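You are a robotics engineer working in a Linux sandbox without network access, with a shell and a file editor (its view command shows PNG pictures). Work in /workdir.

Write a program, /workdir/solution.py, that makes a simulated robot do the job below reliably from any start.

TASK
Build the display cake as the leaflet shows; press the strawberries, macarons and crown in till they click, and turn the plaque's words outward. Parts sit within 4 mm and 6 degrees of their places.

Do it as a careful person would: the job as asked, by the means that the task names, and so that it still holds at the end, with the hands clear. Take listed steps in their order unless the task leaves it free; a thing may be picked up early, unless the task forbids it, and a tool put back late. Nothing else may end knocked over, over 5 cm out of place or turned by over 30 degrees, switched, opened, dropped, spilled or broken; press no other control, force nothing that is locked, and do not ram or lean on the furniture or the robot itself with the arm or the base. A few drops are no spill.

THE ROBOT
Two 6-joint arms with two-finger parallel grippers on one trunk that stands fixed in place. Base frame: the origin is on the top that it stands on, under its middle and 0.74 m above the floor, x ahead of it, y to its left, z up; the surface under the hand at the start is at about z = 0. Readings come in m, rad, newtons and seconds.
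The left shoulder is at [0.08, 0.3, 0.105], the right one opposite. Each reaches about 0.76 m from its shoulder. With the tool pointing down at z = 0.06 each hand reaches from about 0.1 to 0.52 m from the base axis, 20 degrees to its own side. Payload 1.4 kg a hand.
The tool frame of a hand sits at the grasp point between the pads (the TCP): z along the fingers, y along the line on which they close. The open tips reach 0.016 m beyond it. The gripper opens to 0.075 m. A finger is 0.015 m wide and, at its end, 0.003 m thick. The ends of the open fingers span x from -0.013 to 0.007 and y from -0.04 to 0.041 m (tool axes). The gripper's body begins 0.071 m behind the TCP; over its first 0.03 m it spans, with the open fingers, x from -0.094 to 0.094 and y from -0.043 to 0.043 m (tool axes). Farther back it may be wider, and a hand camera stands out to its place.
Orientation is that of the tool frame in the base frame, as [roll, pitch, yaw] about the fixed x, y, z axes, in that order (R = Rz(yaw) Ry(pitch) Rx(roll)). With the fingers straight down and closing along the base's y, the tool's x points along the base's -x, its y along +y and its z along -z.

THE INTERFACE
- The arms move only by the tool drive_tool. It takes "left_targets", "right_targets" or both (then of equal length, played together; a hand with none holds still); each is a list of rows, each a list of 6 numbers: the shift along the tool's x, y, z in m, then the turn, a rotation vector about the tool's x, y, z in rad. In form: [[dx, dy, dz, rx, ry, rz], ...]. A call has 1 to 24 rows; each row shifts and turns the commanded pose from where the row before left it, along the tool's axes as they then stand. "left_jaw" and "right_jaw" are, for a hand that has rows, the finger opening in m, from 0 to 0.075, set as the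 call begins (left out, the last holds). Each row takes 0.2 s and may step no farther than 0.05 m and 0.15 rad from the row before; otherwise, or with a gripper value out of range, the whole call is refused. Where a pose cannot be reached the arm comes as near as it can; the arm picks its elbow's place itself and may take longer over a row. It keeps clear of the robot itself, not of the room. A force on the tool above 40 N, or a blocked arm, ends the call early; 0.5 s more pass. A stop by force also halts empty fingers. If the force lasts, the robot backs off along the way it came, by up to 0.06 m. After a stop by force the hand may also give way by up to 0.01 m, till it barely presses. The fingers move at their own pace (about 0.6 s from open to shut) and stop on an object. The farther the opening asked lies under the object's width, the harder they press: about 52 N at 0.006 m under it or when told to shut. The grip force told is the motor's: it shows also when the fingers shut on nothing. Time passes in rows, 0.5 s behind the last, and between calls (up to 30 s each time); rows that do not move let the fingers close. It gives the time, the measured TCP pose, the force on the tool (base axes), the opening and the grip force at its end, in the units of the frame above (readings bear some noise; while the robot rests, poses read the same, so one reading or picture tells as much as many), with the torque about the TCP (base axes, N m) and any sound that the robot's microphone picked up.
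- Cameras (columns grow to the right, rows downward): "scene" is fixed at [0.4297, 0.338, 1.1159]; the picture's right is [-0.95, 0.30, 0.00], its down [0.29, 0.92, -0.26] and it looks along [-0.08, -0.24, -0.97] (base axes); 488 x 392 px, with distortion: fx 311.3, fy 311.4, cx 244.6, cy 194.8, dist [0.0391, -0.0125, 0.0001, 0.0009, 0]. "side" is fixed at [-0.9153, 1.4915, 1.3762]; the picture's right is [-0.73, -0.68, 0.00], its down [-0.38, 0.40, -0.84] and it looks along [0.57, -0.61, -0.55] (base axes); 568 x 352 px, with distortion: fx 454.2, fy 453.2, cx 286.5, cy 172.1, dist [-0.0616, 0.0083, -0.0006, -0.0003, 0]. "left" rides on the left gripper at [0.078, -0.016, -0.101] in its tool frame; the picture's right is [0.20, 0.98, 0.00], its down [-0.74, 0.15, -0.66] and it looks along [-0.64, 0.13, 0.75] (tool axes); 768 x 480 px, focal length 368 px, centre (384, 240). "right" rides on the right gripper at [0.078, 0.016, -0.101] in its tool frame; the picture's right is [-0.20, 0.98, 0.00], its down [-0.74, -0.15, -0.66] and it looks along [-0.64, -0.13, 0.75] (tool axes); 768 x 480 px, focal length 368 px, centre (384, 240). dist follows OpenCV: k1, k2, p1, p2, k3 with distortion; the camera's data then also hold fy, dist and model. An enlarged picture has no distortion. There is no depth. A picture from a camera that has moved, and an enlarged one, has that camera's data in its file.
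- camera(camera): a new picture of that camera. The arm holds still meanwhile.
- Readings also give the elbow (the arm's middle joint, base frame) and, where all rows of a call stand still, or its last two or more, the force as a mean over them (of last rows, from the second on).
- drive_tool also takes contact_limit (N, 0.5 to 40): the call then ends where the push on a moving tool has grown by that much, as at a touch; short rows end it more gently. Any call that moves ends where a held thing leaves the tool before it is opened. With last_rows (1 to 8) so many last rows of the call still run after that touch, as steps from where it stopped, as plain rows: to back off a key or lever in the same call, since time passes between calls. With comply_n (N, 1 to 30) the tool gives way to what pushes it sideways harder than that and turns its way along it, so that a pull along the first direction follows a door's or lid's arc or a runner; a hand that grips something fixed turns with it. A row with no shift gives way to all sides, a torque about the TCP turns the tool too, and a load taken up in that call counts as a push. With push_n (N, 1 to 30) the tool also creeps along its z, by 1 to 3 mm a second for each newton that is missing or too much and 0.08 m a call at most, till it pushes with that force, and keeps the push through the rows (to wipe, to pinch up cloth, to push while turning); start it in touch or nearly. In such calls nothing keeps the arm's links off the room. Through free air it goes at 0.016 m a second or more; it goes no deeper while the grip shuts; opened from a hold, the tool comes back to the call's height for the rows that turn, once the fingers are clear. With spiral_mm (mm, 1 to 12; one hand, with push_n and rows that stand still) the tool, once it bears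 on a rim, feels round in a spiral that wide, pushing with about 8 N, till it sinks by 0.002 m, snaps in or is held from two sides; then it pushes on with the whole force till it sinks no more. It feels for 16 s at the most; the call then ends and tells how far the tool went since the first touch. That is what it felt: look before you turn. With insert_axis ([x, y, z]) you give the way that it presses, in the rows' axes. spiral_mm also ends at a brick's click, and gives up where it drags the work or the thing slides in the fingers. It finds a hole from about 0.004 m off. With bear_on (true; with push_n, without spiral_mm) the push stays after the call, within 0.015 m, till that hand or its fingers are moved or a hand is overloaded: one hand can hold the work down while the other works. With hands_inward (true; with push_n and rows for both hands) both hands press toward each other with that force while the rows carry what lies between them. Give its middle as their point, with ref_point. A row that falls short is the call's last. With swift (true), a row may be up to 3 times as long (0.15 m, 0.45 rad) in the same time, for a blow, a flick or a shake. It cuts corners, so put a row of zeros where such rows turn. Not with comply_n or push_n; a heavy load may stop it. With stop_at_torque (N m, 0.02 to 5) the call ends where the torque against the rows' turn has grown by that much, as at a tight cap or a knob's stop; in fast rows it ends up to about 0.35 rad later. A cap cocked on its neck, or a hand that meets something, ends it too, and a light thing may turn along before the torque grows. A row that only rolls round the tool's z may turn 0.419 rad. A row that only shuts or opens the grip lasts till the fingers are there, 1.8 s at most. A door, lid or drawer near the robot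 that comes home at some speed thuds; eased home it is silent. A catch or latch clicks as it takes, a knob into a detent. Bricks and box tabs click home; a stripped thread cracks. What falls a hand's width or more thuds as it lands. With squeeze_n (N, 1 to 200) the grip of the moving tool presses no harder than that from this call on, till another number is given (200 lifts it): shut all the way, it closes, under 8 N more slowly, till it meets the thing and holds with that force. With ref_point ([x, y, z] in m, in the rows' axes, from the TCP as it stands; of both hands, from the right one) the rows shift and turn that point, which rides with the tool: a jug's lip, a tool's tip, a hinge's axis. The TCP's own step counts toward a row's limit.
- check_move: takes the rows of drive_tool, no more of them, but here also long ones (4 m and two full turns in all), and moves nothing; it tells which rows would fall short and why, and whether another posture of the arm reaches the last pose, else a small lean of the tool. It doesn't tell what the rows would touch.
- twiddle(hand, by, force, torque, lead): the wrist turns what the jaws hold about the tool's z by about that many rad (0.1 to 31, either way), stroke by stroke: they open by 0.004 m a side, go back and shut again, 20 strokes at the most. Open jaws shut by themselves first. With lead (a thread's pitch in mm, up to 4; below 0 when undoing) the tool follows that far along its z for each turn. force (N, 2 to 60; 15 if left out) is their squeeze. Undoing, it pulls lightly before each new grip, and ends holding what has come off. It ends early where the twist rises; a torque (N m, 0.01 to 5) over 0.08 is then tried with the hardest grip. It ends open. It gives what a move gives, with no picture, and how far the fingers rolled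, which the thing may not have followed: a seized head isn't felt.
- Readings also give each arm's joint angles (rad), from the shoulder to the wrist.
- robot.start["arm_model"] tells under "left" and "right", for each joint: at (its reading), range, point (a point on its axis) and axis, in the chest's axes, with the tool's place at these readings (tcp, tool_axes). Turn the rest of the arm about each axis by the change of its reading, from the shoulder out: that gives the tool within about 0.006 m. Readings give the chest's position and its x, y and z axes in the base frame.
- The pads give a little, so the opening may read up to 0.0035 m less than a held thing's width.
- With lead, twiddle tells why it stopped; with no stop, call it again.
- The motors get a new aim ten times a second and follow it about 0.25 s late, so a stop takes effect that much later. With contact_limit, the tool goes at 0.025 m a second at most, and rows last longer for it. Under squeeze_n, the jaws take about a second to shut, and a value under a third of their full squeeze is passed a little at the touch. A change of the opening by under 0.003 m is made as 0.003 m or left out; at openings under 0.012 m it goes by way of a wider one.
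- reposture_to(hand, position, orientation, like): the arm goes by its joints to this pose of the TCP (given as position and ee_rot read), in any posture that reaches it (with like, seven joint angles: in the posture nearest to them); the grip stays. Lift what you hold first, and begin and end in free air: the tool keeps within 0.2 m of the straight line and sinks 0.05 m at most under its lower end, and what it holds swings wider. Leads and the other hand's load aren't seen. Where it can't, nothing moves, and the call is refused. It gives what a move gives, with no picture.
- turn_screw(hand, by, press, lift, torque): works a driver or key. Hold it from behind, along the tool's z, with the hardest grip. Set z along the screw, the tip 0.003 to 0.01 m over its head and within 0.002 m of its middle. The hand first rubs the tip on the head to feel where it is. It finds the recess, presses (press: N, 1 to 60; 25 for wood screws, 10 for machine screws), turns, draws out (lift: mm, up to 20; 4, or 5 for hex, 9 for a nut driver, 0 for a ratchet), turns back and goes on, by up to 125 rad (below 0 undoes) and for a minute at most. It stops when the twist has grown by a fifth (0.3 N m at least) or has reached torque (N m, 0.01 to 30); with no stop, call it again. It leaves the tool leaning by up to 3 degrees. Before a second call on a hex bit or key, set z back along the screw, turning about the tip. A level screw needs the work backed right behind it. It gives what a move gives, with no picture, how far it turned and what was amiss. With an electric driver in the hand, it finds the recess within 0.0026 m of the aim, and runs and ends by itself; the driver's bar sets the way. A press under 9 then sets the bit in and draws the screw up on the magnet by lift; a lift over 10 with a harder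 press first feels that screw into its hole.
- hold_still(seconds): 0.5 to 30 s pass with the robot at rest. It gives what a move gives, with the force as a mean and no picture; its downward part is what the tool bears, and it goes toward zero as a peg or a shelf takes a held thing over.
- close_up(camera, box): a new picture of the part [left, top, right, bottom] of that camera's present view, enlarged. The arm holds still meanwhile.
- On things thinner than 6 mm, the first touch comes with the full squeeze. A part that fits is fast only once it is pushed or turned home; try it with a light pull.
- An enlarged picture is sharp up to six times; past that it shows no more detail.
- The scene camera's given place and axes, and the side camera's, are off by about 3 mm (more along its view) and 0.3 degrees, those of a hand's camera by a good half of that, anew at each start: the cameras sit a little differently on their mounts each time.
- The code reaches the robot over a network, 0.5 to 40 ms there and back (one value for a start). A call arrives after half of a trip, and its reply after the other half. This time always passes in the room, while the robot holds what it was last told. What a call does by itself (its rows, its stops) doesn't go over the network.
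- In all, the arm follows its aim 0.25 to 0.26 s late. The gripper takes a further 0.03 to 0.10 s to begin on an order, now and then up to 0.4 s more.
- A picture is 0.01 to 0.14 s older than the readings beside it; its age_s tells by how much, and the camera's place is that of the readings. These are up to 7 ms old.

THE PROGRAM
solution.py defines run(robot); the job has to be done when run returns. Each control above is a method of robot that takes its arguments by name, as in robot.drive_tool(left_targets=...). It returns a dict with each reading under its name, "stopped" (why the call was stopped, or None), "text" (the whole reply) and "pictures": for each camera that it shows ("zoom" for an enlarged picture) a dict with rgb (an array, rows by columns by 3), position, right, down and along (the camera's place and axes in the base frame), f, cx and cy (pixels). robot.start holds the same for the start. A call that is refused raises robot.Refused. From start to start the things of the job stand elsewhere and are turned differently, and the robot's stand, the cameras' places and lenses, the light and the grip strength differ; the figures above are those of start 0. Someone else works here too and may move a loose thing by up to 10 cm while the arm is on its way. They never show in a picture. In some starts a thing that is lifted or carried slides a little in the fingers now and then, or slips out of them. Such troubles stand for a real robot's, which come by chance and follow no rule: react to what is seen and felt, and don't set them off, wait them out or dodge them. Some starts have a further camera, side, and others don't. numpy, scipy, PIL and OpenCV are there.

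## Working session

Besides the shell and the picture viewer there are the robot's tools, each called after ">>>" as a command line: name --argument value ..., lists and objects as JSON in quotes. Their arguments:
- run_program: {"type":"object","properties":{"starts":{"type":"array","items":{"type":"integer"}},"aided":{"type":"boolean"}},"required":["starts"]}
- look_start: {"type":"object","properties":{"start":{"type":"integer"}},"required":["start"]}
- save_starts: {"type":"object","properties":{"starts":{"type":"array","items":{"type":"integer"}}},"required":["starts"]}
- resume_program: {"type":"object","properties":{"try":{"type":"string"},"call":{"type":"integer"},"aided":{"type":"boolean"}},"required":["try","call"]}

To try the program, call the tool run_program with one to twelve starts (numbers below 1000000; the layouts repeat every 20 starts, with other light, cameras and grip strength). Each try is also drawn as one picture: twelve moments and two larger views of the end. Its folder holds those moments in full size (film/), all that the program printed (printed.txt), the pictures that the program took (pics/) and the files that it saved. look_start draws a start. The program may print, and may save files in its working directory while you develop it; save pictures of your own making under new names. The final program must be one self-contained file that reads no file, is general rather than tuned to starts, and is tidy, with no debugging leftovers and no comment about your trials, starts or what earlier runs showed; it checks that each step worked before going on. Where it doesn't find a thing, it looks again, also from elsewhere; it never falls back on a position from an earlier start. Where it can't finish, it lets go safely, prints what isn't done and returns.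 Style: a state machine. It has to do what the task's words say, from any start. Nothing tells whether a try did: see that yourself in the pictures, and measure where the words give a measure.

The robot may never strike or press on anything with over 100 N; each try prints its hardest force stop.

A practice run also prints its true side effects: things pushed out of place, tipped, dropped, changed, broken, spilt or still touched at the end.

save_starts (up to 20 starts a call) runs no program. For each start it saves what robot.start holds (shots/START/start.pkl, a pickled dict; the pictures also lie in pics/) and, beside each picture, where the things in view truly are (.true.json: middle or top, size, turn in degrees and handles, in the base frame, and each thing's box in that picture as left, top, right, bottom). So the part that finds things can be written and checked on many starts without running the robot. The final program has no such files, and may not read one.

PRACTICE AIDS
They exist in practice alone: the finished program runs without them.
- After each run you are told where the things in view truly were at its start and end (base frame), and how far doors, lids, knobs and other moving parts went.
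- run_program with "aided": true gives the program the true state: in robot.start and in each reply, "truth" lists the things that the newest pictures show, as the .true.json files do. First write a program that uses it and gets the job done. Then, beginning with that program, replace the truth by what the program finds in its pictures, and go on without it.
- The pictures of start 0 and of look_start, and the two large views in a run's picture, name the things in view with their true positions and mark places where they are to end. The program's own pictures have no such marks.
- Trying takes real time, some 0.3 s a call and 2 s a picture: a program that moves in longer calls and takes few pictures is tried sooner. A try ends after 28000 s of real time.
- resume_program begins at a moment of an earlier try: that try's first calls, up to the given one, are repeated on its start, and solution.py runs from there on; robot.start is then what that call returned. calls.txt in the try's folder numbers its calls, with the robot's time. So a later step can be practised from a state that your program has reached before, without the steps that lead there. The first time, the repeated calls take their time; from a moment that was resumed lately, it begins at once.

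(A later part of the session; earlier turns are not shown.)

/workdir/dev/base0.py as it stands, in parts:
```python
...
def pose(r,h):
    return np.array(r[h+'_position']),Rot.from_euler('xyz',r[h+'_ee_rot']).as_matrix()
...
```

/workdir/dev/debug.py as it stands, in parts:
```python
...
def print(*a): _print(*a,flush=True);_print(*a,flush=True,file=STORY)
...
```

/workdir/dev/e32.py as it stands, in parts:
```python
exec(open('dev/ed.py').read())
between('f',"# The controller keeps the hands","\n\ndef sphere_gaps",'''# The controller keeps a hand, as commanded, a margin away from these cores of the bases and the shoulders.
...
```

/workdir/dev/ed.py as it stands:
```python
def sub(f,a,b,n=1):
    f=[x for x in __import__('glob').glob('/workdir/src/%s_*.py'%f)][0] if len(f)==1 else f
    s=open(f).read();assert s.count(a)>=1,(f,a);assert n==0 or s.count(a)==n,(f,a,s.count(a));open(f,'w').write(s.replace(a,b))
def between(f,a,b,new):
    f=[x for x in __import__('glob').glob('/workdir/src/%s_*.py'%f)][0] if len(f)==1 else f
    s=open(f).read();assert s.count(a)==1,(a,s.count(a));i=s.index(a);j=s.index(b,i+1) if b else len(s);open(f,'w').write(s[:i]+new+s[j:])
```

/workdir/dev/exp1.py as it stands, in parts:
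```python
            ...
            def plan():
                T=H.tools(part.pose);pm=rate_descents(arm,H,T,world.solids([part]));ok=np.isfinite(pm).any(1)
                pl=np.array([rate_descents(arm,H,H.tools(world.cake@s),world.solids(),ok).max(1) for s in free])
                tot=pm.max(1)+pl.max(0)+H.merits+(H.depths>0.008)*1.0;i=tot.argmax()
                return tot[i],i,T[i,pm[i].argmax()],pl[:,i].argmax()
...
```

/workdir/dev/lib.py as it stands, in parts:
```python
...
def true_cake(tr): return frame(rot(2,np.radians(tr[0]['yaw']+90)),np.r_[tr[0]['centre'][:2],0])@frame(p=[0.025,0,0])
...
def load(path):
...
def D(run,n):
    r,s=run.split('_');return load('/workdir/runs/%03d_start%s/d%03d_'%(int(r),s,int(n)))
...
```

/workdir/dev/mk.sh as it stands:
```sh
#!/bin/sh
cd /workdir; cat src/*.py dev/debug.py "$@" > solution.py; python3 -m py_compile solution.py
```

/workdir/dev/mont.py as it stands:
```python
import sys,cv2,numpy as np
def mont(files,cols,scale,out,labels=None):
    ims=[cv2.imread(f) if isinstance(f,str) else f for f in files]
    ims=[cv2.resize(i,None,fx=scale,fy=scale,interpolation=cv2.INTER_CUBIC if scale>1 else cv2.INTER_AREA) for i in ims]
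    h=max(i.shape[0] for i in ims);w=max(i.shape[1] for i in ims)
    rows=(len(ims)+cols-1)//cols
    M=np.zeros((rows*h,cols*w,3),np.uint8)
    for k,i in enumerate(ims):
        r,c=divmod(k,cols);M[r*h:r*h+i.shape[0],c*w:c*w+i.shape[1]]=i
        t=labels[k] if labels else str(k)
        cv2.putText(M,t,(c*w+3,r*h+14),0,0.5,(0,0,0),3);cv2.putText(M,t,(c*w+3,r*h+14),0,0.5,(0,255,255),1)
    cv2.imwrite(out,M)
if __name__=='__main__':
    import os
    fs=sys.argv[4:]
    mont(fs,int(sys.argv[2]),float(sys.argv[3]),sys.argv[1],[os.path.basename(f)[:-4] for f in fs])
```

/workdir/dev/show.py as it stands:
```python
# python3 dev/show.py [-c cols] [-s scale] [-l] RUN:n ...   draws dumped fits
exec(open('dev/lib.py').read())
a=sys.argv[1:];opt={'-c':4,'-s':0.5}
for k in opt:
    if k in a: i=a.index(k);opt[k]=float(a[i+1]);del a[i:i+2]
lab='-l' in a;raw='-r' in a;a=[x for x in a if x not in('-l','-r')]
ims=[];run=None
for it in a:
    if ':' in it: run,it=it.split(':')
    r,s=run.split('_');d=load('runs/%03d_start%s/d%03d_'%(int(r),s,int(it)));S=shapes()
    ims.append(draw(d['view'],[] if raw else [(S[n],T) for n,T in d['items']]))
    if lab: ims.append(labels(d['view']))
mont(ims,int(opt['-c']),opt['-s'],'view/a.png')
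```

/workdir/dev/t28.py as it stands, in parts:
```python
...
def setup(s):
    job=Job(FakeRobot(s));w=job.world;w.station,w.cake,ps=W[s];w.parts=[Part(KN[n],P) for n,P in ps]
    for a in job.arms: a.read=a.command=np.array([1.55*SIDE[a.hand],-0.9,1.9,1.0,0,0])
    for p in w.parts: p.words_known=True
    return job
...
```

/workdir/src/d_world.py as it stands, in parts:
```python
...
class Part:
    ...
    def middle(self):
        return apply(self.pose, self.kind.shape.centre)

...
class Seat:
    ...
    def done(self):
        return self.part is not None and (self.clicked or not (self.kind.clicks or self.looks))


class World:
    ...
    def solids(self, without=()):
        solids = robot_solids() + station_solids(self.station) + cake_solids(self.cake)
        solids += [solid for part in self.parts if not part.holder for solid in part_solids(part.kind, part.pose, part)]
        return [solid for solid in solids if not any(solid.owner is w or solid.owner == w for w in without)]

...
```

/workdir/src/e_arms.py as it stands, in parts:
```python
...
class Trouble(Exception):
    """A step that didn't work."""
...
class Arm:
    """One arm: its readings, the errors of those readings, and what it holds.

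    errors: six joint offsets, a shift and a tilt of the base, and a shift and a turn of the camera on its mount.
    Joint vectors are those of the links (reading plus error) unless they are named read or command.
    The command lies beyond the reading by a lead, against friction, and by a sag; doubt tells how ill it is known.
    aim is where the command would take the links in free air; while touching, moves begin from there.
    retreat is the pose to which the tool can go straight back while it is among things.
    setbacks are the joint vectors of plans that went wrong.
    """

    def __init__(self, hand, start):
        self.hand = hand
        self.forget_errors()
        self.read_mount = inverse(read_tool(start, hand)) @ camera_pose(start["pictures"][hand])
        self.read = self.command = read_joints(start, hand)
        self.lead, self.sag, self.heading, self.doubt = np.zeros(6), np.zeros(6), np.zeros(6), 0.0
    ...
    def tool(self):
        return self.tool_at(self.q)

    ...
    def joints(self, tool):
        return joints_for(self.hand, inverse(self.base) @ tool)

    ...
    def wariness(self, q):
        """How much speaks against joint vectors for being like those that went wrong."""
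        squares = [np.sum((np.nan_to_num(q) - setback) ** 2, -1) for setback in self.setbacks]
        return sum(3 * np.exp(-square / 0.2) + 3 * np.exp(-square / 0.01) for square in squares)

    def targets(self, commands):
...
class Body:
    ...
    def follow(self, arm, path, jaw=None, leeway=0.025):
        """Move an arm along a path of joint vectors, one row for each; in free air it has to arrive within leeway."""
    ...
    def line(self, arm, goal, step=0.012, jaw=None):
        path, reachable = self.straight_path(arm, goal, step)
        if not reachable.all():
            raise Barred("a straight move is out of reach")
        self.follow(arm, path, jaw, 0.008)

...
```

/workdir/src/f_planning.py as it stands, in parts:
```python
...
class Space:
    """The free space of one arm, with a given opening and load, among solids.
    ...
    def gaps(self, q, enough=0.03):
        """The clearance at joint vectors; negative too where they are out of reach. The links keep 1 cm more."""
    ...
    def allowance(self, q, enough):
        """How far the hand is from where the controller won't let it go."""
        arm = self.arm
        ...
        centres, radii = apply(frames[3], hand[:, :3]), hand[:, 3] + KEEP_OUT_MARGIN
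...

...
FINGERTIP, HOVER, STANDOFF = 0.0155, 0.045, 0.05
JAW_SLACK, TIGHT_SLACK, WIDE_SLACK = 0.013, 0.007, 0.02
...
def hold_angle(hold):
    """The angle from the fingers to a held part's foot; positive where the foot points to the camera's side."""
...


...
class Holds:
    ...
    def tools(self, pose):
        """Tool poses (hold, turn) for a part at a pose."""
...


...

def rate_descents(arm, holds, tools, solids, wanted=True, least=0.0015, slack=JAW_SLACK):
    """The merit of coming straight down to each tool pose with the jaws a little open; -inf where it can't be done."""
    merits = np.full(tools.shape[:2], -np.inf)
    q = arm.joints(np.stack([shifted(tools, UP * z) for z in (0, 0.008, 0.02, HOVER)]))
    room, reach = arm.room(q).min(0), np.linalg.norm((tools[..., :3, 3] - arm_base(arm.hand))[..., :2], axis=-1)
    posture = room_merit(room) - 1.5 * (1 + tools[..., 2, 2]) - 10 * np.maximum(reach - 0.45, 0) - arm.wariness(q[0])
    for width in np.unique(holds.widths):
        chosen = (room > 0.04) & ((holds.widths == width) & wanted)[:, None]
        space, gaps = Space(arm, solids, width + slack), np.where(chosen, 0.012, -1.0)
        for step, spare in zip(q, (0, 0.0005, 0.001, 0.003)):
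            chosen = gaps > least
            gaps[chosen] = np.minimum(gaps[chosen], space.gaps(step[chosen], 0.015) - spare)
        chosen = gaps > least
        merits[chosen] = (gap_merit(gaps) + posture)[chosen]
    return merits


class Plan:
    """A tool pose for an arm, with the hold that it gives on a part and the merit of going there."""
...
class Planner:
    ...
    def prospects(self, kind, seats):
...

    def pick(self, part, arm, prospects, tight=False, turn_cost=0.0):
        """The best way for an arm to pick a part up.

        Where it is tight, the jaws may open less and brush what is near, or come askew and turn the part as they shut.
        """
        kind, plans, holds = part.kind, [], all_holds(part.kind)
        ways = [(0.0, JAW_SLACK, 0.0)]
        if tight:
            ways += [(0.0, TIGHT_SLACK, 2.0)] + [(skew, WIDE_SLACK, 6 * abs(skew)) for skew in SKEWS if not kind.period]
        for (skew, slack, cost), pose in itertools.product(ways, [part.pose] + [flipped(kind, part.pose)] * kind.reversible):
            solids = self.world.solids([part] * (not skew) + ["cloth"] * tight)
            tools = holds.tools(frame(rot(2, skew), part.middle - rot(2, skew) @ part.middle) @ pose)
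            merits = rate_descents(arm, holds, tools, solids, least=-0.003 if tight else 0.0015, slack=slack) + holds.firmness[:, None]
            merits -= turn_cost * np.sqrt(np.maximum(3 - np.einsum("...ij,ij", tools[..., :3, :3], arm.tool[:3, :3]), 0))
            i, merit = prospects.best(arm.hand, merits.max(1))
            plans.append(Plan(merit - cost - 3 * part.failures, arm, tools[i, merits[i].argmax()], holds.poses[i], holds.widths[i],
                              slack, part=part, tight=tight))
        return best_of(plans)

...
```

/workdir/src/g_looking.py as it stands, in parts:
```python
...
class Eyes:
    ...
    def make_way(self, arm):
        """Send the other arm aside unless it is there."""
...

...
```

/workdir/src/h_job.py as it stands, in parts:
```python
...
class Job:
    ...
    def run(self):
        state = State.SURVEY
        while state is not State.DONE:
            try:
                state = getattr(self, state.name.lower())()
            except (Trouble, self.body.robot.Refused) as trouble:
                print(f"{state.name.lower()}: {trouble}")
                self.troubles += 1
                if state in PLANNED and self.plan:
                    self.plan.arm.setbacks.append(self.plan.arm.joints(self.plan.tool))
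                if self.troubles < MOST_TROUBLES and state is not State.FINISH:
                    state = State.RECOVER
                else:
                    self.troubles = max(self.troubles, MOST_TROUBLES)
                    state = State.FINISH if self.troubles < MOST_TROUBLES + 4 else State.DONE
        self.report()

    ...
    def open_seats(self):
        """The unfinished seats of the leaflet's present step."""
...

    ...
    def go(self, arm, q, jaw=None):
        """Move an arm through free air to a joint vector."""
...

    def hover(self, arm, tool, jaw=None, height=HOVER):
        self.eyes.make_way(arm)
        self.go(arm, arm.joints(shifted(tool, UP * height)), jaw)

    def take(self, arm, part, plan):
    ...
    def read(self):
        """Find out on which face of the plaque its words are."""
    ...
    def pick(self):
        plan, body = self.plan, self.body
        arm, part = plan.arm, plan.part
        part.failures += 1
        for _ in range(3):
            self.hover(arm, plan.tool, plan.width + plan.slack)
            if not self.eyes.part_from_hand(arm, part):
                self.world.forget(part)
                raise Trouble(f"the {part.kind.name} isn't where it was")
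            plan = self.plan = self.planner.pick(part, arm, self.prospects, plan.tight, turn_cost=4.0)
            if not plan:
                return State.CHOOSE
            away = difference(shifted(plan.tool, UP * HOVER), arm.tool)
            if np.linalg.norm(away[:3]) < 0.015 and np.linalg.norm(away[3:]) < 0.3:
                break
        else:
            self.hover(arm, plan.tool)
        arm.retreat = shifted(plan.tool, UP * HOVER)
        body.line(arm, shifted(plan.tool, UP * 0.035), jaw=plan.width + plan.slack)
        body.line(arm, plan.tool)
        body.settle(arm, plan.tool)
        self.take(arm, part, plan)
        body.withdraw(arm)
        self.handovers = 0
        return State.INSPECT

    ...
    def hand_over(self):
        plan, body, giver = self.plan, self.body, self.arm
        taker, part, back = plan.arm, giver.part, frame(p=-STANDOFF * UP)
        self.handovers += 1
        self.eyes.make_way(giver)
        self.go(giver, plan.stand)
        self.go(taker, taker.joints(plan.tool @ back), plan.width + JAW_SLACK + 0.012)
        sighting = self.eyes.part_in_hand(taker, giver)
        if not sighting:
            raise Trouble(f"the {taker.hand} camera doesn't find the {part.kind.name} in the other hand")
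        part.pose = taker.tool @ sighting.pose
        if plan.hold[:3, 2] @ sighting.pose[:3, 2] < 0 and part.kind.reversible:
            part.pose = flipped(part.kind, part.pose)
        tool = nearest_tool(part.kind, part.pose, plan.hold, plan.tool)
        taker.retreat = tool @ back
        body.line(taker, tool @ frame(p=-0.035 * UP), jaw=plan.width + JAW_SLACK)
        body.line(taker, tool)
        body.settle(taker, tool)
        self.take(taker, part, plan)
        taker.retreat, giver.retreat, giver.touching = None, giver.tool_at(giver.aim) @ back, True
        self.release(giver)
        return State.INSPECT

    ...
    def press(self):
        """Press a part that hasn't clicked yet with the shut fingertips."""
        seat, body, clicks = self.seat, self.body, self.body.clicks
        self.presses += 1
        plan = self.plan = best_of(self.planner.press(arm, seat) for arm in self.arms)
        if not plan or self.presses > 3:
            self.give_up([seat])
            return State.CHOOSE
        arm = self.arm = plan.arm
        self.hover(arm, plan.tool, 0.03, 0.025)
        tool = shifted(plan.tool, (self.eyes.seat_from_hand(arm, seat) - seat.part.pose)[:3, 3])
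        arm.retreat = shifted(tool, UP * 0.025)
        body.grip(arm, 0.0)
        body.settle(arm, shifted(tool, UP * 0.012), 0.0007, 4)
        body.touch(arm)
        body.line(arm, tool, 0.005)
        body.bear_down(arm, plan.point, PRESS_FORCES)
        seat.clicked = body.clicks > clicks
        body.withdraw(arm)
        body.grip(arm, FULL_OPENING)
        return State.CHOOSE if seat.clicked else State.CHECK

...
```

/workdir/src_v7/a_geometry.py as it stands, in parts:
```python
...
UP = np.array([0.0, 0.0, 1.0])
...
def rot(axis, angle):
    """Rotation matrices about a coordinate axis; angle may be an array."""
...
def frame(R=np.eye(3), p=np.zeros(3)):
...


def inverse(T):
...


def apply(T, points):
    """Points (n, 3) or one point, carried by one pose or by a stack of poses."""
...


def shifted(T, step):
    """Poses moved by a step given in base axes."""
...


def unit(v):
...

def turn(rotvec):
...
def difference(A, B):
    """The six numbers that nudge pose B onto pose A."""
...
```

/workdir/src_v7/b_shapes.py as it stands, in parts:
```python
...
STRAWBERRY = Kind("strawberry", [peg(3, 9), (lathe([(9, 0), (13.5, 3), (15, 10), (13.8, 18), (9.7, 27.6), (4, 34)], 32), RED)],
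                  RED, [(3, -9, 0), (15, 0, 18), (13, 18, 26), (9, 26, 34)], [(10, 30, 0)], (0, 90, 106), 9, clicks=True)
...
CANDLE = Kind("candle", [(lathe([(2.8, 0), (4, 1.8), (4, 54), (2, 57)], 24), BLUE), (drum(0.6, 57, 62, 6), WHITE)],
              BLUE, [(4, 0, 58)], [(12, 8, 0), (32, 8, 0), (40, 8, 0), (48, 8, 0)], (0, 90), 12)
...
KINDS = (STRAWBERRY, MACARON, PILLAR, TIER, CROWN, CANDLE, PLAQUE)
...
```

View /workdir/view/a.png

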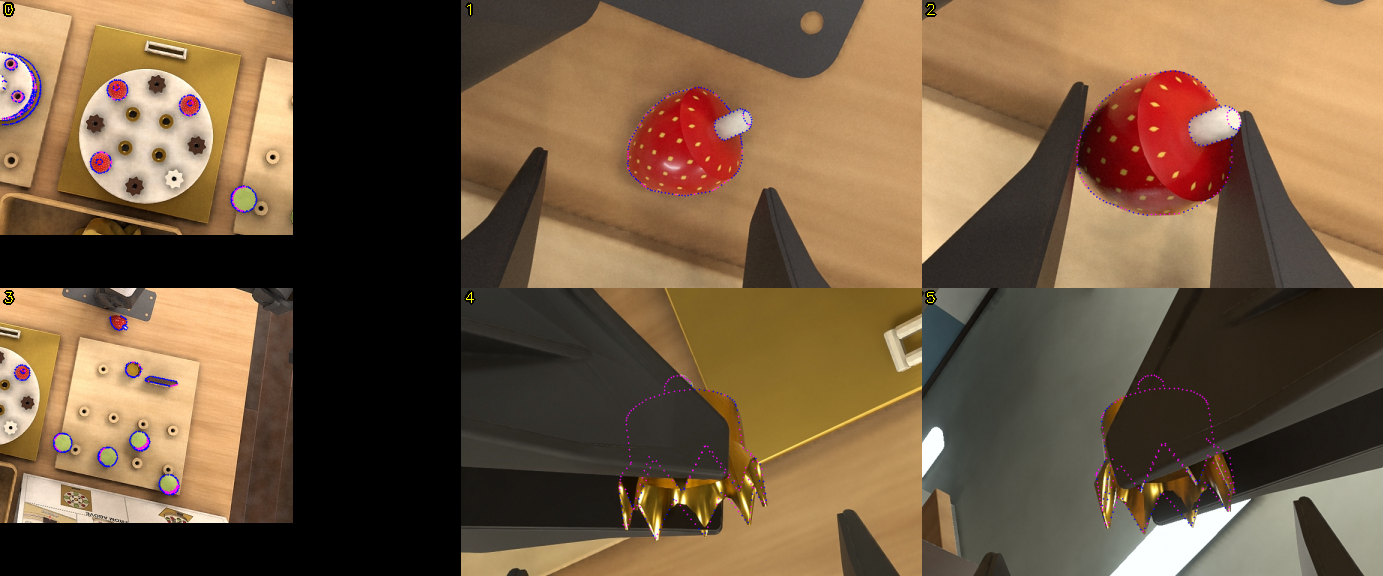

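```bash
cd /workdir && sed -n '/^class Evidence/,$p' src/c_vision.py | sed -n 1,175p; grep -A22 "PICK right candle" runs/021_start23/story.txt | head -27 | cut -c1-150
```

```text
class Evidence:
    """What a view says for (+1) or against (-1) a part at each pixel, given the known bodies."""

    def __init__(self, view, ground, bodies):
        self.view, self.bodies = view, bodies
        bodies = sorted(bodies, key=lambda body: -np.linalg.norm(apply(body[1], body[0].centre) - view.eye))
        self.expected, standing = view.paint(ground + bodies), view.paint(bodies)
        screened = cv2.dilate(np.uint8(view.paint(view.screens) != UNKNOWN), np.ones((3, 3))) > 0
        agrees = np.take_along_axis(view.odds, standing[..., None], -1)[..., 0] * (standing != UNKNOWN)
        self.least = np.where(screened, -0.1, -1 + 0.7 * np.maximum(agrees, view.odds[..., DARK])).astype(np.float32)
        self._maps = {}

    def of(self, colour):
        if colour not in self._maps:
            explained = cv2.dilate(np.uint8(self.expected == colour), np.ones((5, 5))) > 0
            marked = self.view.odds[..., WHITE] if colour in (BROWN, BLUE) else 0  # lettering and stripes
            votes = np.clip(2 * self.view.odds[..., colour] + marked - 1, self.least, np.where(explained, 0.1, 1))
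            self._maps[colour] = np.float32(votes * (self.view.covered == 0))
        return self._maps[colour]

    def grain(self):
        return ndimage.gaussian_filter(edge_grain(self.view, 0.8), 0.8)

    def colours(self, kind, pose, reach=0):
        """For each shift by up to reach pixels, the votes within a part less those just outside it; and its area."""
        image = self.view.paint([(kind.shape, pose)])
        inside = np.uint8(image != UNKNOWN)
        near, far = (cv2.dilate(inside, cv2.getStructuringElement(cv2.MORPH_ELLIPSE, (k, k))) for k in (3, 9))
        x, y, width, height = cv2.boundingRect(far)
        scores, area = np.zeros((2 * reach + 1,) * 2), max(int(inside.sum()), 1)
        terms = [(self.of(colour), image == colour, 1 if colour == kind.colour else 1.5) for colour in set(np.unique(image)) - {UNKNOWN, DARK}]
        terms += [(np.maximum(self.of(kind.colour), 0), far > near, -area / max(np.sum(far > near), 1))] * bool(width)
        for votes, mask, weight in terms:
            scores += weight * cv2.matchTemplate(np.pad(votes, reach)[y:y + height + 2 * reach, x:x + width + 2 * reach],
                                                 np.float32(mask[y:y + height, x:x + width]), cv2.TM_CCORR)
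        return scores, area

    def edges(self, kind, pose, reach):
        """How well the picture's edges run along a part's outline, for each shift by up to reach pixels."""
        points, normals, _, _ = outline(self.view, kind.shape, pose, self.bodies, True, 120)
        u, v = np.rint(self.view.project(apply(pose, points))).astype(int).T
        windows = np.lib.stride_tricks.sliding_window_view(np.pad(self.grain, reach), (2 * reach + 1,) * 2)
        return np.tensordot((normals @ [1, -1j]) ** 2, windows[v, u], 1).real / (len(points) + 20)


def resting_poses(kind, place, level, tilts):
    """Every way, in coarse steps, in which a part can rest at some tilts on a level, with its middle over a place."""
    poses = []
    for tilt in tilts:
        if kind.period:
            turns = np.arange(0, kind.period, 0.17)
        else:
            turns = np.linspace(0, 2 * np.pi, max(int(round(22 * np.sin(tilt))), 1), endpoint=False)
        for R in rot(2, turns) @ rot(1, tilt):
            lift = level - (kind.shape.points @ R[2]).min()
            poses.append(frame(R, np.r_[place[:2] - (R @ kind.shape.centre)[:2], lift]))
    return poses


def turned(kind, a, b):
    """The angle between two poses of a part, leaving out turns about the axis of a round one."""
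    return np.linalg.norm(difference(a, b)[3:]) if kind.period else angle_between(a[:3, 2], b[:3, 2])


class Sighting:
    """A part's pose as seen in a view, with the shares of its outline and of its area that the view bears out."""

    def __init__(self, pose=None, share=0.0, quality=0.0):
        self.pose, self.share, self.quality = pose, share, quality

    def __bool__(self):
        return bool(self.quality > (-0.1 if self.share < 0.85 else -0.4) and self.share + min(self.quality, 0.6) / 2 > 0.72)

    @property
    def rank(self):
        return self.share * (1 + 1.3 * self.quality)

    @property
    def distinct(self):
        """Whether it is good enough for a part that wasn't expected there."""
        return self.quality > (0.3 if self.share < 0.8 else 0.1) and self.share + min(self.quality, 0.6) > 0.85


def recognise(view, kind, poses, ground, bodies, spread, level=True, expected=None):
    """The best of several poses after fitting its outline; each may shift, level or across the view, within spread.

    The expected pose, where there is one, wins unless another is clearly better; the more so if that is turned far from it.
    """
    poses = [pose @ spin for pose in poses for spin in kind.spins]
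    middle, reach = np.mean([apply(pose, kind.shape.centre) for pose in poses], 0), 1.7 * max(spread[:3])
    radius = 1.25 * kind.shape.radius + reach
    if view.depth(middle) < radius / 2:
        return Sighting()
    pitch = min(kind.shape.radius / 32, 0.001)
    evidence, steps = Evidence(view.window(middle, radius, int(2 * radius / pitch)), ground, bodies), int(reach / pitch)
    shifts = np.stack(np.meshgrid(*[np.arange(-steps, steps + 1)] * 2), -1).reshape(-1, 2)
    colours = [evidence.colours(kind, pose, steps) for pose in poses]
    usual_area, coarse = np.mean([area for _, area in colours]), []
    for pose, (votes, _) in zip(poses, colours):
        centre = apply(pose, kind.shape.centre)
        pixels = evidence.view.project(centre) + shifts
        moves = (evidence.view.on_level(pixels, centre[2]) if level
                 else view.eye + evidence.view.rays(pixels) * np.linalg.norm(centre - view.eye)) - centre
        scores = (votes / usual_area + 1.5 * evidence.edges(kind, pose, steps)).ravel() - 0.03 * np.sum((moves / spread[:3]) ** 2, 1)
        coarse.append((scores.max(), shifted(pose, moves[scores.argmax()]), pose))
    coarse.sort(key=lambda entry: -entry[0])
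    detail = max(2 / pitch, 20 / kind.drums[:, 0].max())
    fine = view.window(middle, radius, int(2 * radius * min(view.f / view.depth(middle), detail)))
    pixel, starts = fine.f / evidence.view.f, []
    for score, pose, prior in coarse:
        if score >= coarse[0][0] - 0.4 and len(starts) < 4 and all(
                turned(kind, pose, other) > 0.25 or np.linalg.norm((pose - other)[:3, 3]) > 0.008 for other, _, _ in starts):
            starts.append((pose, prior, max(3 * pixel, 4)))
    if expected is not None:
        starts.append((expected, min(poses, key=lambda pose: turned(kind, pose, expected)), max(2 * pixel, 4)))
    ranked = []
    for pose, prior, first_reach in starts:
        reaches = [*np.geomspace(first_reach, 2.5, int(2 * np.log(first_reach)) + 1), 2.5]
        favour = 0 if expected is None else 0.03 * (pose is expected) - 0.2 * (angle_between(pose[:3, 2], expected[:3, 2]) > 2)
        weights = np.diag(1 / np.array(spread))
        if not kind.period:
            weights[3:, 3:] -= 0.9 * weights[3:, 3:] @ np.outer(pose[:3, 2], pose[:3, 2])
        fit = fit_pose([fine], kind.shape, pose, bodies, reaches, prior, weights.T @ weights, pixel > 1.2)
        votes, area = evidence.colours(kind, fit.pose)
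        rank = fit.share * (1 + 1.3 * votes.max() / usual_area) + favour
        ranked.append((rank, Sighting(fit.pose, fit.share, votes.max() / area)))
    return max(ranked, key=lambda entry: entry[0])[1]


def values_at(view, image, points, unseen, *channel):
    """The values of an image where a view shows some points."""
    pixels = view.project(points)
    u, v = (np.clip(np.rint(pixels[..., k]), 0, view.size[k] - 1).astype(int) for k in (0, 1))
    return np.where(view.shows(pixels), image[(v, u, *channel)], unseen)


def best_level_pose(poses, score):
    return poses[np.argmax(np.concatenate([score(batch) for batch in np.array_split(poses, len(poses) // 2000 + 1)]))]


def cake_score(view, near):
    """A function that tells how well the cake's colours agree with a view, for poses about one that is near."""
    corners = view.project(apply(near, CAKE.points))
    rays = view.rays(np.stack(np.meshgrid(*np.linspace(corners.min(0), corners.max(0), 45).T), -1).reshape(-1, 2))
    _, _, colour, depth = view.first_hits(rays, [(CAKE, near)])
    groups = [np.nonzero(colour == c)[0] for c in set(CAKE.colours)]
    groups = [g[::len(g) // 60 + 1] for g in groups if len(g) > 12]
    weight, chosen = np.concatenate([np.full(len(g), 1 / len(g)) for g in groups]), np.concatenate(groups)
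    points = apply(inverse(near), view.eye + rays[chosen] * depth[chosen, None])
    return lambda poses: values_at(view, view.odds, apply(poses, points), 0.35, colour[chosen]) @ weight


def station_score(view, near, blur):
    """A function that tells how well a view, blurred by so many metres, shows the station's edges and holes at poses."""
    scale = view.f / view.depth(near[:3, 3])
    view = View(dict(rgb=cv2.resize(view.rgb, None, fx=2, fy=2), f=2 * view.f, cx=2 * view.centre[0] + 1, cy=2 * view.centre[1] + 1),
                view.pose, view.white, covered=cv2.resize(view.covered, None, fx=2, fy=2))
    grain = ndimage.gaussian_filter(edge_grain(view, 1.6), 2 * scale * blur)
    level = np.log(view.rgb.mean(-1) + 10)
    darkness = np.minimum(ndimage.gaussian_filter(level, 0.012 * scale) - ndimage.gaussian_filter(level, 0.006 * scale), 0.3)
    edges = np.abs(STATION.edge_n1[:, 2] + STATION.edge_n2[:, 2] - 0.9) < 0.6
    points = STATION.edge_at[edges]
    along = unit(view.project(apply(near, points + 0.1 * STATION.edge_step[edges])) - view.project(apply(near, points)))
    holes = np.array([(*at, top) for at, _, top in BOSSES if at not in CANDLE_BOSSES]) / 1000
    return lambda poses: (-(values_at(view, grain, apply(poses, points), 0) @ (along @ [1, -1j]) ** 2).real
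                          + 0.02 / blur * values_at(view, darkness, apply(poses, holes), 0).sum(1))


def level_poses(x, y, yaw):
    x, y, yaw = (a.ravel() for a in np.meshgrid(x, y, yaw))
    return frame(rot(2, yaw), np.c_[x, y, 0 * x])
[ 824] PICK right candle tilt 0 at [ 394. -411.   41.] merit -1.2 angle 40 w 8 tool tilt 40 cpu 3.5
[ 834] d130_look_candle q0.45 sh0.91 moved [-2.7 -1.3  0.3] turned 0 TRUE err [-0.4  0.4 -0.2] tilt 0/0
[ 838]    take w 6.9 F [1.3 1.2 1.9] shift [-0.1  0.2 -0.7] sag [ -0.4 -11.2  13.  -10.    1.8  -7.7] lead [-7.6 11.6  9.2 -9.1 10.6 -8.6]
[ 840] d131_held_candle w6.9 q0.40 sh0.79 moved [-1.4 -0.6  0.6] angle 40->40 side -0.0 TRUE err [-0.7  0.3 -0.1] tilt 1/1
[ 840] PLACE right seat 16 merit -1.3 angle 40 w 9 tool tilt 40 cpu 0.6
[ 846] d132_seat sh 0.82 n 102 [ 0.4  1.2  0.4  1.2  0.7 -3.8]
[ 846] d133_held_candle w6.9 q0.50 sh0.89 moved [ 1.7  0.8 -1.7] angle 40->38 side 0.3 TRUE err [-2.4 -1.5  1.2] tilt 3/1
[ 848] d134_seat sh 0.75 n 140 [ 1.2  1.1 -0.4  0.7  1.2  4. ]
[ 848] d135_held_candle w6.9 q0.52 sh0.89 moved [ 0.3 -0.1  0.5] angle 38->38 side 0.4 TRUE err [-2.5 -1.5  1.1] tilt 1/3
[ 854]    bear 5N 12.1, 9N 12.0, 2N 12.1
[ 854]    lower False [  2.4   1.9  12.1  38.7 -39.1   1.3]
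[ 856] d136_seat sh 0.76 n 123 [ 0.4  1.1  0.3 -0.  -0.2  4.1]
[ 856] d137_held_candle w6.9 q0.50 sh0.88 moved [-0.3 -0.2 -0.7] angle 38->38 side 0.5 TRUE err [-2.3 -1.5  0.8] tilt 0/2
[ 860]    bear 5N 11.8, 5N 11.4, 4N 11.8
[ 860]    lower False [ -0.2   0.5  11.8  22.8 -42.6  -0.1]
[ 862] d138_seat sh 0.75 n 127 [1.8 1.4 0.3 0.5 0.5 3.1]
[ 862] d139_held_candle w6.9 q0.51 sh0.83 moved [-0.   0.  -0.2] angle 38->38 side 0.5 TRUE err [-2.2 -1.9  1. ] tilt 0/2
[ 868]    bear 6N 12.5, 5N 12.0, 3N 12.0
[ 868]    lower False [  1.3   0.6  12.   34.9 -49.3   2.7]
[ 870] d140_seat sh 0.75 n 126 [ 2.1  1.3 -0.1 -0.   0.2  2.4]
[ 870] d141_held_candle w6.9 q0.52 sh0.84 moved [ 0.5 -0.1  0. ] angle 38->38 side 0.5 TRUE err [-2.4 -2.   1. ] tilt 0/2
[ 877]    bear 6N 12.2, 6N 12.4, 3N 12.2
[ 877]    lower False [  1.8   1.7  12.2  37.8 -49.2  -3.8]
--
[ 889] PICK right candle tilt 0 at [ 428. -360.   41.] merit -3.1 angle 40 w 8 tool tilt 40 cpu 2.6
[ 898] d145_look_candle q0.43 sh0.93 moved [-3.2 -1.1  0.4] turned 0 TRUE err [-1.   1.3 -0.1] tilt 0/0
[ 902]    take w 6.9 F [ 1.5 -0.4  1.2] shift [ 0.5  0.5 -1.6] sag [ -0.1 -15.4  18.8 -15.2  -1.7  -7.1] lead [ -5.2  11.4  12.1 -13.    8.3  -8.8]
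```

```bash
cd /workdir && python3 dev/show.py -c 2 -s 1.0 21_23:131 133 143 21_24:85; grep -E "d14[23]_|lower True" runs/021_start23/story.txt | grep -A1 d143 | cut -c1-150; cat dev/t55.py
```

```text
[ 878] d143_held_candle w6.9 q0.51 sh0.87 moved [-0.7  0.3  0.4] angle 38->38 side 0.5 TRUE err [-2.5 -1.2  1.1] tilt 0/1
[ 886]    lower True [  0.3   0.2   0.7   2.8 -14.6  -8.8]
# in-hand benchmark: old result vs new vs prior
exec(open('dev/lib.py').read())
np.set_printoptions(precision=1)
from multiprocessing import Pool
def tl(T): return np.degrees(angle_between(T[:3,2],UP))
def job(run):
    r,s=run.split('_');d1=D(run,1);ck=[t for t in d1['truth'] if 'display' in t['name']][0];C=d1['bodies'][0][1]@inverse(true_cake([ck]));out=[];prev=None;cnt=0
    for f in sorted(glob.glob('runs/%03d_start%s/d*_*.pkl'%(int(r),s))):
        if 'look' in f or 'offered' in f: prev=f;cnt=0;hold=None
        if 'held' not in f or not any(k in f for k in KS): continue
        cnt+=1
        if cnt>3: continue
        d=load(f);k=d['kind'];T=d['extra']['tool']
        if hold is None:
            hold=d['extra']['prior']
            if 'look' in prev: hold=gripped(k,inverse(shifted(T,-UP*HOVER))@load(prev)['pose'])
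        t0=time.process_time()
        s=held_sighting(d['view'],k,hold,[(a,inverse(T)@b) for a,b in d['bodies']],-T[2,:3]);t0=time.process_time()-t0
        prior=hold;hold=s.pose if s else hold
        L=[t for t in d['truth'] if k.name in t['name']];cen=lambda P:apply(T@P,k.shape.centre-0.0025*UP*(k is CANDLE))
        t=min(L,key=lambda t:np.linalg.norm(apply(C,t['centre'])-cen(hold))) if L else None
        if t is not None and np.linalg.norm(apply(C,t['centre'])-cen(hold))>.03: t=None
        def err(P):
            if t is None: return np.nan,np.nan
            a=tl(T@P);return np.linalg.norm(cen(P)-apply(C,t['centre']))*1000,min(abs(a-t['tilt']),abs(180-a-t['tilt']) if k is PILLAR else 999)
        out.append((run,f.split('/')[-1][1:4],k.name,cnt,bool(s),s.share,s.quality,err(prior),err(d['pose']),err(hold),np.degrees([hold_angle(P) for P in(prior,d['pose'],s.pose)]),1000*np.linalg.norm(cen(s.pose)-cen(prior)),t0))
    return out
KS=sys.argv[1].split(',') if sys.argv[1]!='all' else [k.name for k in KINDS]
R=sum(Pool(2).map(job,sys.argv[2:]),[])
for k in KINDS:
    X=[r for r in R if r[2]==k.name]
    if not X: continue
    print(k.name,len(X),'none',sum(not r[4] for r in X),'share %.2f'%np.mean([r[5] for r in X]),'mean err prior/old/new',*[np.nanmean([r[i] for r in X],0) if k is not CROWN else '' for i in(7,8,9)],'cpu %.1f'%np.mean([r[-1] for r in X]))
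    for r in X:
        if r[9][0]>5 or r[9][1]>5.5 or r[11]>6 or k is CROWN or (not r[4] and k not in(PILLAR,PLAQUE)): print('   ',r[0],r[1],r[3],r[4],'sh%.2f q%.2f'%r[5:7],np.array(r[7]),np.array(r[8]),np.array(r[9]),r[10].round(),'moved %.1f'%r[11])
```

View /workdir/view/a.png

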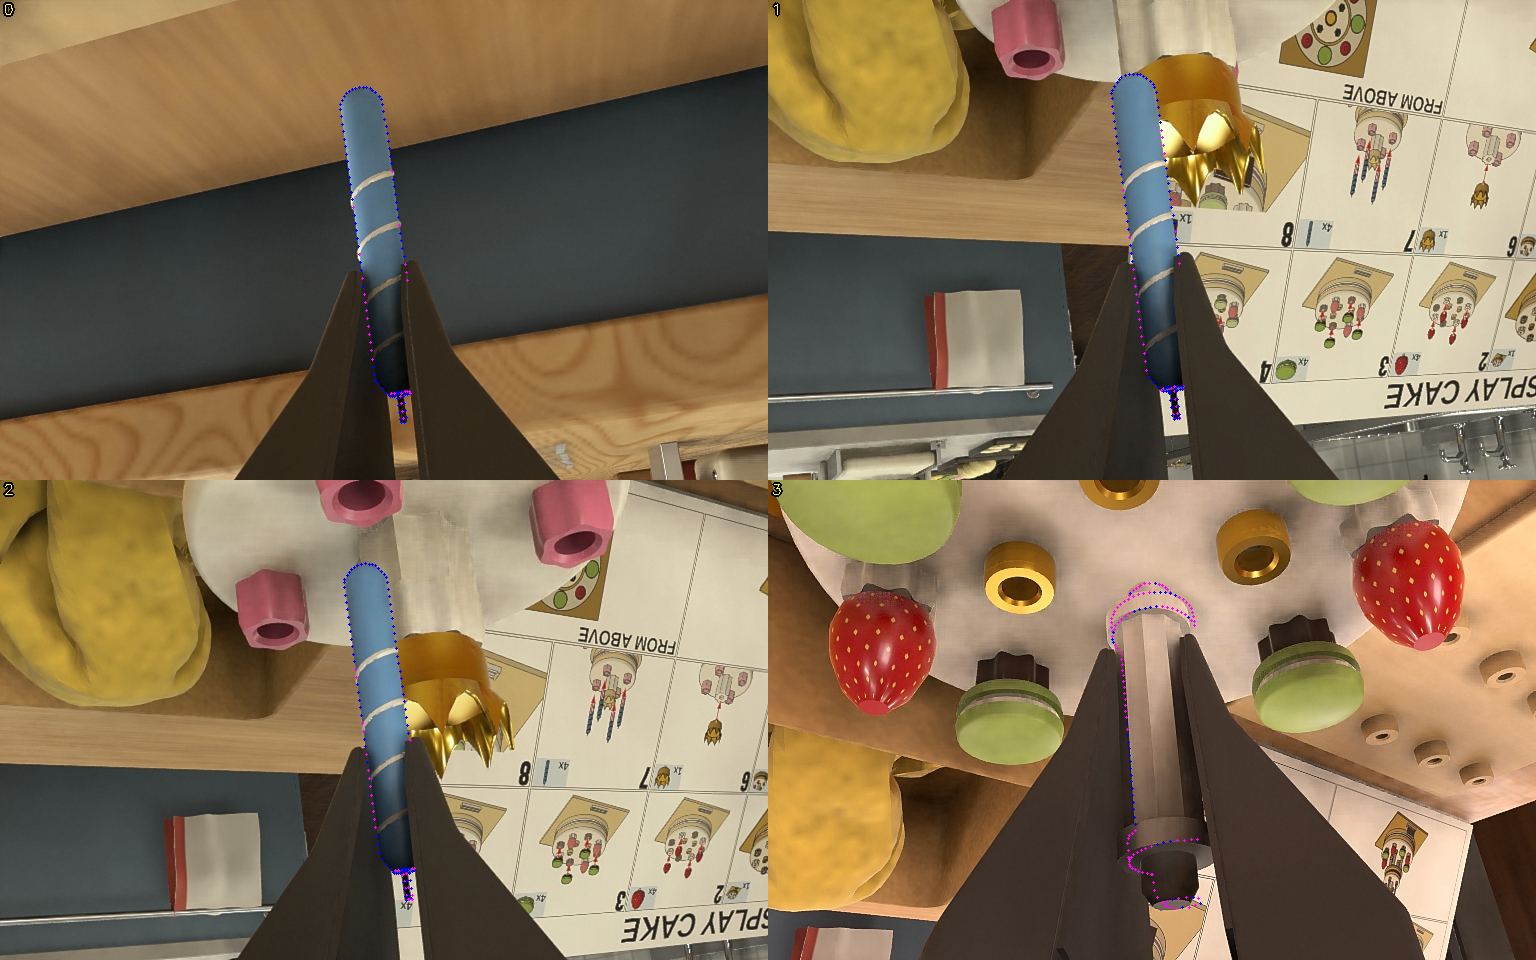

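```bash
cd /workdir && cat > dev/t60.py <<'E'
exec(open('dev/lib.py').read())
np.set_printoptions(precision=1)
import collections
R=collections.defaultdict(list);KN={k.name:k for k in KINDS}
for run in sys.argv[1:]:
    r,s=run.split('_');d1=D(run,1);ck=[t for t in d1['truth'] if 'display' in t['name']][0];C=d1['bodies'][0][1]@inverse(true_cake([ck]));cnt=0
    for f in sorted(glob.glob('runs/%03d_start%s/d*_*.pkl'%(int(r),s))):
        if 'look' in f or 'offered' in f: cnt=0
        if 'held' not in f: continue
        cnt+=1;d=pickle.load(open(f,'rb'));k=KN[d['items'][0][0]];P=d['items'][0][1];T=d['extra']['tool']
        cen=lambda P:apply(P,k.shape.centre-0.0025*UP*(k is CANDLE))
        L=[apply(inverse(T)@C,t['centre']) for t in d['truth'] if k.name in t['name']]
        if not L: continue
        t=min(L,key=lambda t:np.linalg.norm(t-cen(P)))
        if np.linalg.norm(t-cen(P))>.012: continue
        ray=unit(t-d['pose'][:3,3]);A=np.array([ray,unit(np.cross(ray,[0,1,0])),[0,1,0]])*1000
        if cnt==1: R[k.name,0].append(A@(cen(d['extra']['prior'])-t))
        if cnt<4: R[k.name,cnt].append(A@(cen(P)-t))
for k in sorted(R): a=np.array(R[k]);print(k,len(a),'mean',a.mean(0),'sd',a.std(0))
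E
python3 dev/t60.py 21_23 21_24 21_25 21_31; python3 dev/t60.py 19_23 19_24 19_28 19_29 17_1 17_8 | grep -E "candle|pillar"
```

```text
('candle', 0) 16 mean [-1.7 -0.2 -0.1] sd [1.5 1.  1.5]
('candle', 1) 16 mean [-2.4  0.  -0.3] sd [1.8 0.8 1.4]
('candle', 2) 16 mean [-0.1  0.7 -0.1] sd [1.4 0.7 1. ]
('candle', 3) 16 mean [-0.2  0.5  0. ] sd [1.2 0.6 0.8]
('macaron', 0) 14 mean [-2.   0.8  0.2] sd [1.6 1.1 1.5]
('macaron', 1) 14 mean [-0.8  0.7  0.4] sd [1.  0.8 1.5]
('macaron', 2) 12 mean [-0.5  0.3 -0.5] sd [0.9 0.8 0.5]
('macaron', 3) 12 mean [-0.7  0.1 -0.2] sd [1.  0.5 0.5]
('pillar', 0) 17 mean [-1.9  0.1  0.1] sd [1.4 0.8 2.1]
('pillar', 1) 17 mean [-1.9 -0.   0.3] sd [1.4 0.9 2. ]
('pillar', 2) 16 mean [-0.7  0.4  0.8] sd [1.3 0.6 1.1]
('pillar', 3) 16 mean [-1.   0.5  0.5] sd [0.8 0.7 0.9]
('plaque', 0) 4 mean [0.7 0.5 0.9] sd [0.6 0.8 1.5]
('plaque', 1) 4 mean [0.3 0.8 1.3] sd [0.5 1.  1.3]
('plaque', 2) 4 mean [-0.7 -0.2 -0.6] sd [1.  1.1 0.4]
('plaque', 3) 4 mean [-1.4 -0.3 -1. ] sd [2.1 1.4 0.4]
('strawberry', 0) 23 mean [ 0.3 -0.2  0.3] sd [1.3 1.6 1.4]
('strawberry', 1) 23 mean [0.3 0.1 0.6] sd [1.9 1.5 1.4]
('strawberry', 2) 13 mean [0.  0.1 0.6] sd [0.9 0.7 1.1]
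('strawberry', 3) 13 mean [0.1 0.5 0.3] sd [1.1 0.7 1.2]
('tier', 0) 4 mean [-1.1 -0.2  0.8] sd [0.7 0.3 1.6]
('tier', 1) 4 mean [-1.   0.6  0.7] sd [1.2 0.5 1.5]
('tier', 2) 4 mean [ 0.3  1.3 -0.5] sd [0.2 0.4 0.3]
('tier', 3) 4 mean [ 0.3  1.2 -0.2] sd [0.7 0.8 0.6]
('candle', 0) 17 mean [ 1.2  0.6 -0.7] sd [2.  1.8 1.7]
('candle', 1) 17 mean [-0.2  1.2 -0.9] sd [1.7 0.9 1.8]
('candle', 2) 17 mean [-0.3  0.2  0.3] sd [0.7 0.5 0.8]
('candle', 3) 17 mean [-0.4  0.1  0.1] sd [0.8 0.5 0.9]
('pillar', 0) 26 mean [-1.2  0.7  0.5] sd [1.8 1.3 1.3]
('pillar', 1) 26 mean [-1.3  0.6  0.5] sd [1.3 0.9 1.1]
('pillar', 2) 23 mean [-1.3  0.   0.7] sd [0.9 0.6 0.9]
('pillar', 3) 23 mean [-1.1 -0.   0.6] sd [1.4 0.6 1. ]
```

```bash
cd /workdir && cat > dev/e33.py <<'E'
exec(open('dev/ed.py').read())
sub('f','''def rate_descents(arm, holds, tools, solids, wanted=True, least=0.0015, slack=JAW_SLACK):
    """The merit of coming straight down to each tool pose with the jaws a little open; -inf where it can't be done."""
    merits = np.full(tools.shape[:2], -np.inf)
    q = arm.joints(np.stack([shifted(tools, UP * z) for z in (0, 0.008, 0.02, HOVER)]))
''','''def rate_descents(arm, holds, tools, solids, wanted=True, least=0.0015, slack=JAW_SLACK, rises=UP):
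    """The merit of coming straight down to each tool pose with the jaws a little open; -inf where it can't be done."""
    merits = np.full(tools.shape[:2], -np.inf)
    q = arm.joints(np.stack([shifted(tools, rises * z) for z in (0, 0.008, 0.02, HOVER)]))
''')
sub('f','''        Where it is tight, the jaws may open less and brush what is near, or come askew and turn the part as they shut.
''','''        Where it is tight, the jaws may open less and brush what is near, come in at a slant, or grip askew.
        rise is the direction in which the hand leaves again.
''')
sub('f',"6 * abs(skew)","25 * abs(skew)")
sub('f','''            merits = rate_descents(arm, holds, tools, solids, least=-0.003 if tight else 0.0015, slack=slack) + holds.firmness[:, None]
''','''            rises = unit(UP - 2.5 * tools[..., :3, 2] * (tight and abs(pose[2, 2]) < 0.9))
            merits = rate_descents(arm, holds, tools, solids, True, -0.003 if tight else 0.0015, slack, rises) + holds.firmness[:, None]
''')
sub('f','''            plans.append(Plan(merit - cost - 3 * part.failures, arm, tools[i, merits[i].argmax()], holds.poses[i], holds.widths[i],
                              slack, part=part, tight=tight))
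''','''            k = merits[i].argmax()
            plans.append(Plan(merit - cost - 3 * part.failures, arm, tools[i, k], holds.poses[i], holds.widths[i], slack,
                              part=part, tight=tight, rise=rises[i, k]))
''')
sub('h','''    def hover(self, arm, tool, jaw=None, height=HOVER):
        self.eyes.make_way(arm)
        self.go(arm, arm.joints(shifted(tool, UP * height)), jaw)
''','''    def hover(self, arm, tool, jaw=None, lift=UP * HOVER):
        self.eyes.make_way(arm)
        self.go(arm, arm.joints(shifted(tool, lift)), jaw)
''')
sub('h',"self.hover(arm, plan.tool, plan.width + plan.slack)","self.hover(arm, plan.tool, plan.width + plan.slack, plan.rise * HOVER)")
sub('h',"away = difference(shifted(plan.tool, UP * HOVER), arm.tool)","away = difference(shifted(plan.tool, plan.rise * HOVER), arm.tool)")
sub('h','''            self.hover(arm, plan.tool)
        arm.retreat = shifted(plan.tool, UP * HOVER)
        body.line(arm, shifted(plan.tool, UP * 0.035), jaw''','''            self.hover(arm, plan.tool, None, plan.rise * HOVER)
        arm.retreat = shifted(plan.tool, plan.rise * HOVER)
        body.line(arm, shifted(plan.tool, plan.rise * 0.035), jaw''')
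sub('h',"self.hover(arm, plan.tool, 0.03, 0.025)","self.hover(arm, plan.tool, 0.03, UP * 0.025)")
sub('h','''        if not sighting:
            raise Trouble(f"the {taker.hand} camera''','''        if not sighting and sighting.share < 0.6:
            raise Trouble(f"the {taker.hand} camera''')
sub('e',"3 * np.exp(-square / 0.2) + 3 * np.exp(-square / 0.01)","3 * np.exp(-square / 0.2) + 12 * np.exp(-square / 0.005)")
sub('e',"self.follow(arm, path, jaw, 0.008)","self.follow(arm, path, jaw, 0.009)")
E
python3 dev/e33.py; cat > dev/t59.py <<'E'
exec(open('dev/t28.py').read().split("if __name__")[0])
np.set_printoptions(precision=1,suppress=True,linewidth=220)
job=setup(4);w=job.world;arm=job.arms[0];e=arm.errors=np.r_[[6,-8,-10,-60,1,7,-18,-2,1,2,1],np.zeros(6)]/1000;arm.base=frame(turn([e[9],e[10],0]),e[6:9])
part=min(w.parts,key=lambda p:np.linalg.norm(p.middle[:2]-[.06,.3]));pr=job.planner.prospects(STRAWBERRY,job.open_seats());P=part.pose;m=part.middle
for a in np.arange(0,6.2,0.52):
    part.pose=frame(rot(2,a),m-rot(2,a)@m)@P
    p=job.planner.pick(part,arm,pr,True)
    if not p: print('none');continue
    sp=Space(arm,w.solids([part]),p.width+p.slack);q=arm.joints(np.stack([shifted(p.tool,p.rise*z) for z in(0,.02,.045)]))
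    print('%.0f angle %.0f slack %.0f'%(p.merit,np.degrees(hold_angle(p.hold)),p.slack*1000),p.tool[:3,2]*100,p.tool[2,1].round(2),sp.allowance(q,.03)*1000,sp.gaps(q)*1000)
E
python3 dev/t59.py
```

```text
-30 angle 110 slack 7 [-17.5 -31.4 -93.3] -0.36 [ 4.3  7.1 14.3] [ 1.5  7.1 14.3]
-24 angle 100 slack 7 [-16.2 -18.7 -96.9] -0.2 [ 7.5  8.5 11.5] [ 4.1  8.5 11.5]
-34 angle 100 slack 20 [-12.8 -21.2 -96.9] -0.2 [ 4.2  9.5 10.5] [ 2.1  9.5 10.5]
-59 angle 100 slack 20 [ -4.3 -38.8 -92.1] -0.36 [ 4.8  8.8 10.9] [-1.3  8.8 10.9]
-29 angle 100 slack 7 [-15.3 -11.6 -98.1] 0.13 [ 1.5  5.  10.2] [ 1.5  5.  10.2]
-32 angle 110 slack 7 [-28.5  -5.8 -95.7] 0.29 [0.7 3.2 8.8] [0.7 3.2 8.8]
-16 angle -130 slack 7 [-44.6   6.2 -89.3] -0.29 [ 3.1  9.8 17. ] [ 1.9  9.8 17. ]
-16 angle -110 slack 13 [ -9.4 -27.5 -95.7] -0.29 [ 3.3  5.3 10. ] [ 1.9  5.3 10. ]
-23 angle -110 slack 7 [  8.9 -43.4 -89.6] -0.44 [ 9.1 16.5 16.6] [ 0.  15.4 16.6]
-20 angle -110 slack 7 [-30.8  18.5 -93.3] 0.36 [ 1.8  6.3 15.1] [ 1.   6.3 15.1]
-13 angle -120 slack 7 [-21.8 -17.7 -96. ] 0.2 [ 4.5  7.7 14.4] [ 3.9  7.7 14.4]
-24 angle -100 slack 7 [-39.   -1.5 -92.1] 0.36 [ 1.6  6.7 13.5] [ 0.6  6.7 13.5]
```

```bash
cd /workdir && cat > dev/e34.py <<'E'
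exec(open('dev/ed.py').read())
sub('e','''        squares = [np.sum((np.nan_to_num(q) - setback) ** 2, -1) for setback in self.setbacks]
        return sum(3 * np.exp(-square / 0.2) + 12 * np.exp(-square / 0.005) for square in squares)
''','''        squares = [(np.sum((np.nan_to_num(q) - setback) ** 2, -1), barred) for setback, barred in self.setbacks]
        return sum(3 * np.exp(-square / 0.2) + (12 if barred else 3) * np.exp(-square / 0.007) for square, barred in squares)
''')
sub('e',"setbacks are the joint vectors of plans that went wrong.","setbacks are the joint vectors of plans that went wrong, each with whether it was barred.")
sub('h',"self.plan.arm.setbacks.append(self.plan.arm.joints(self.plan.tool))","self.plan.arm.setbacks.append((self.plan.arm.joints(self.plan.tool), isinstance(trouble, Barred)))")
E
python3 dev/e34.py; dev/mk.sh
```

```text
(no output)
```

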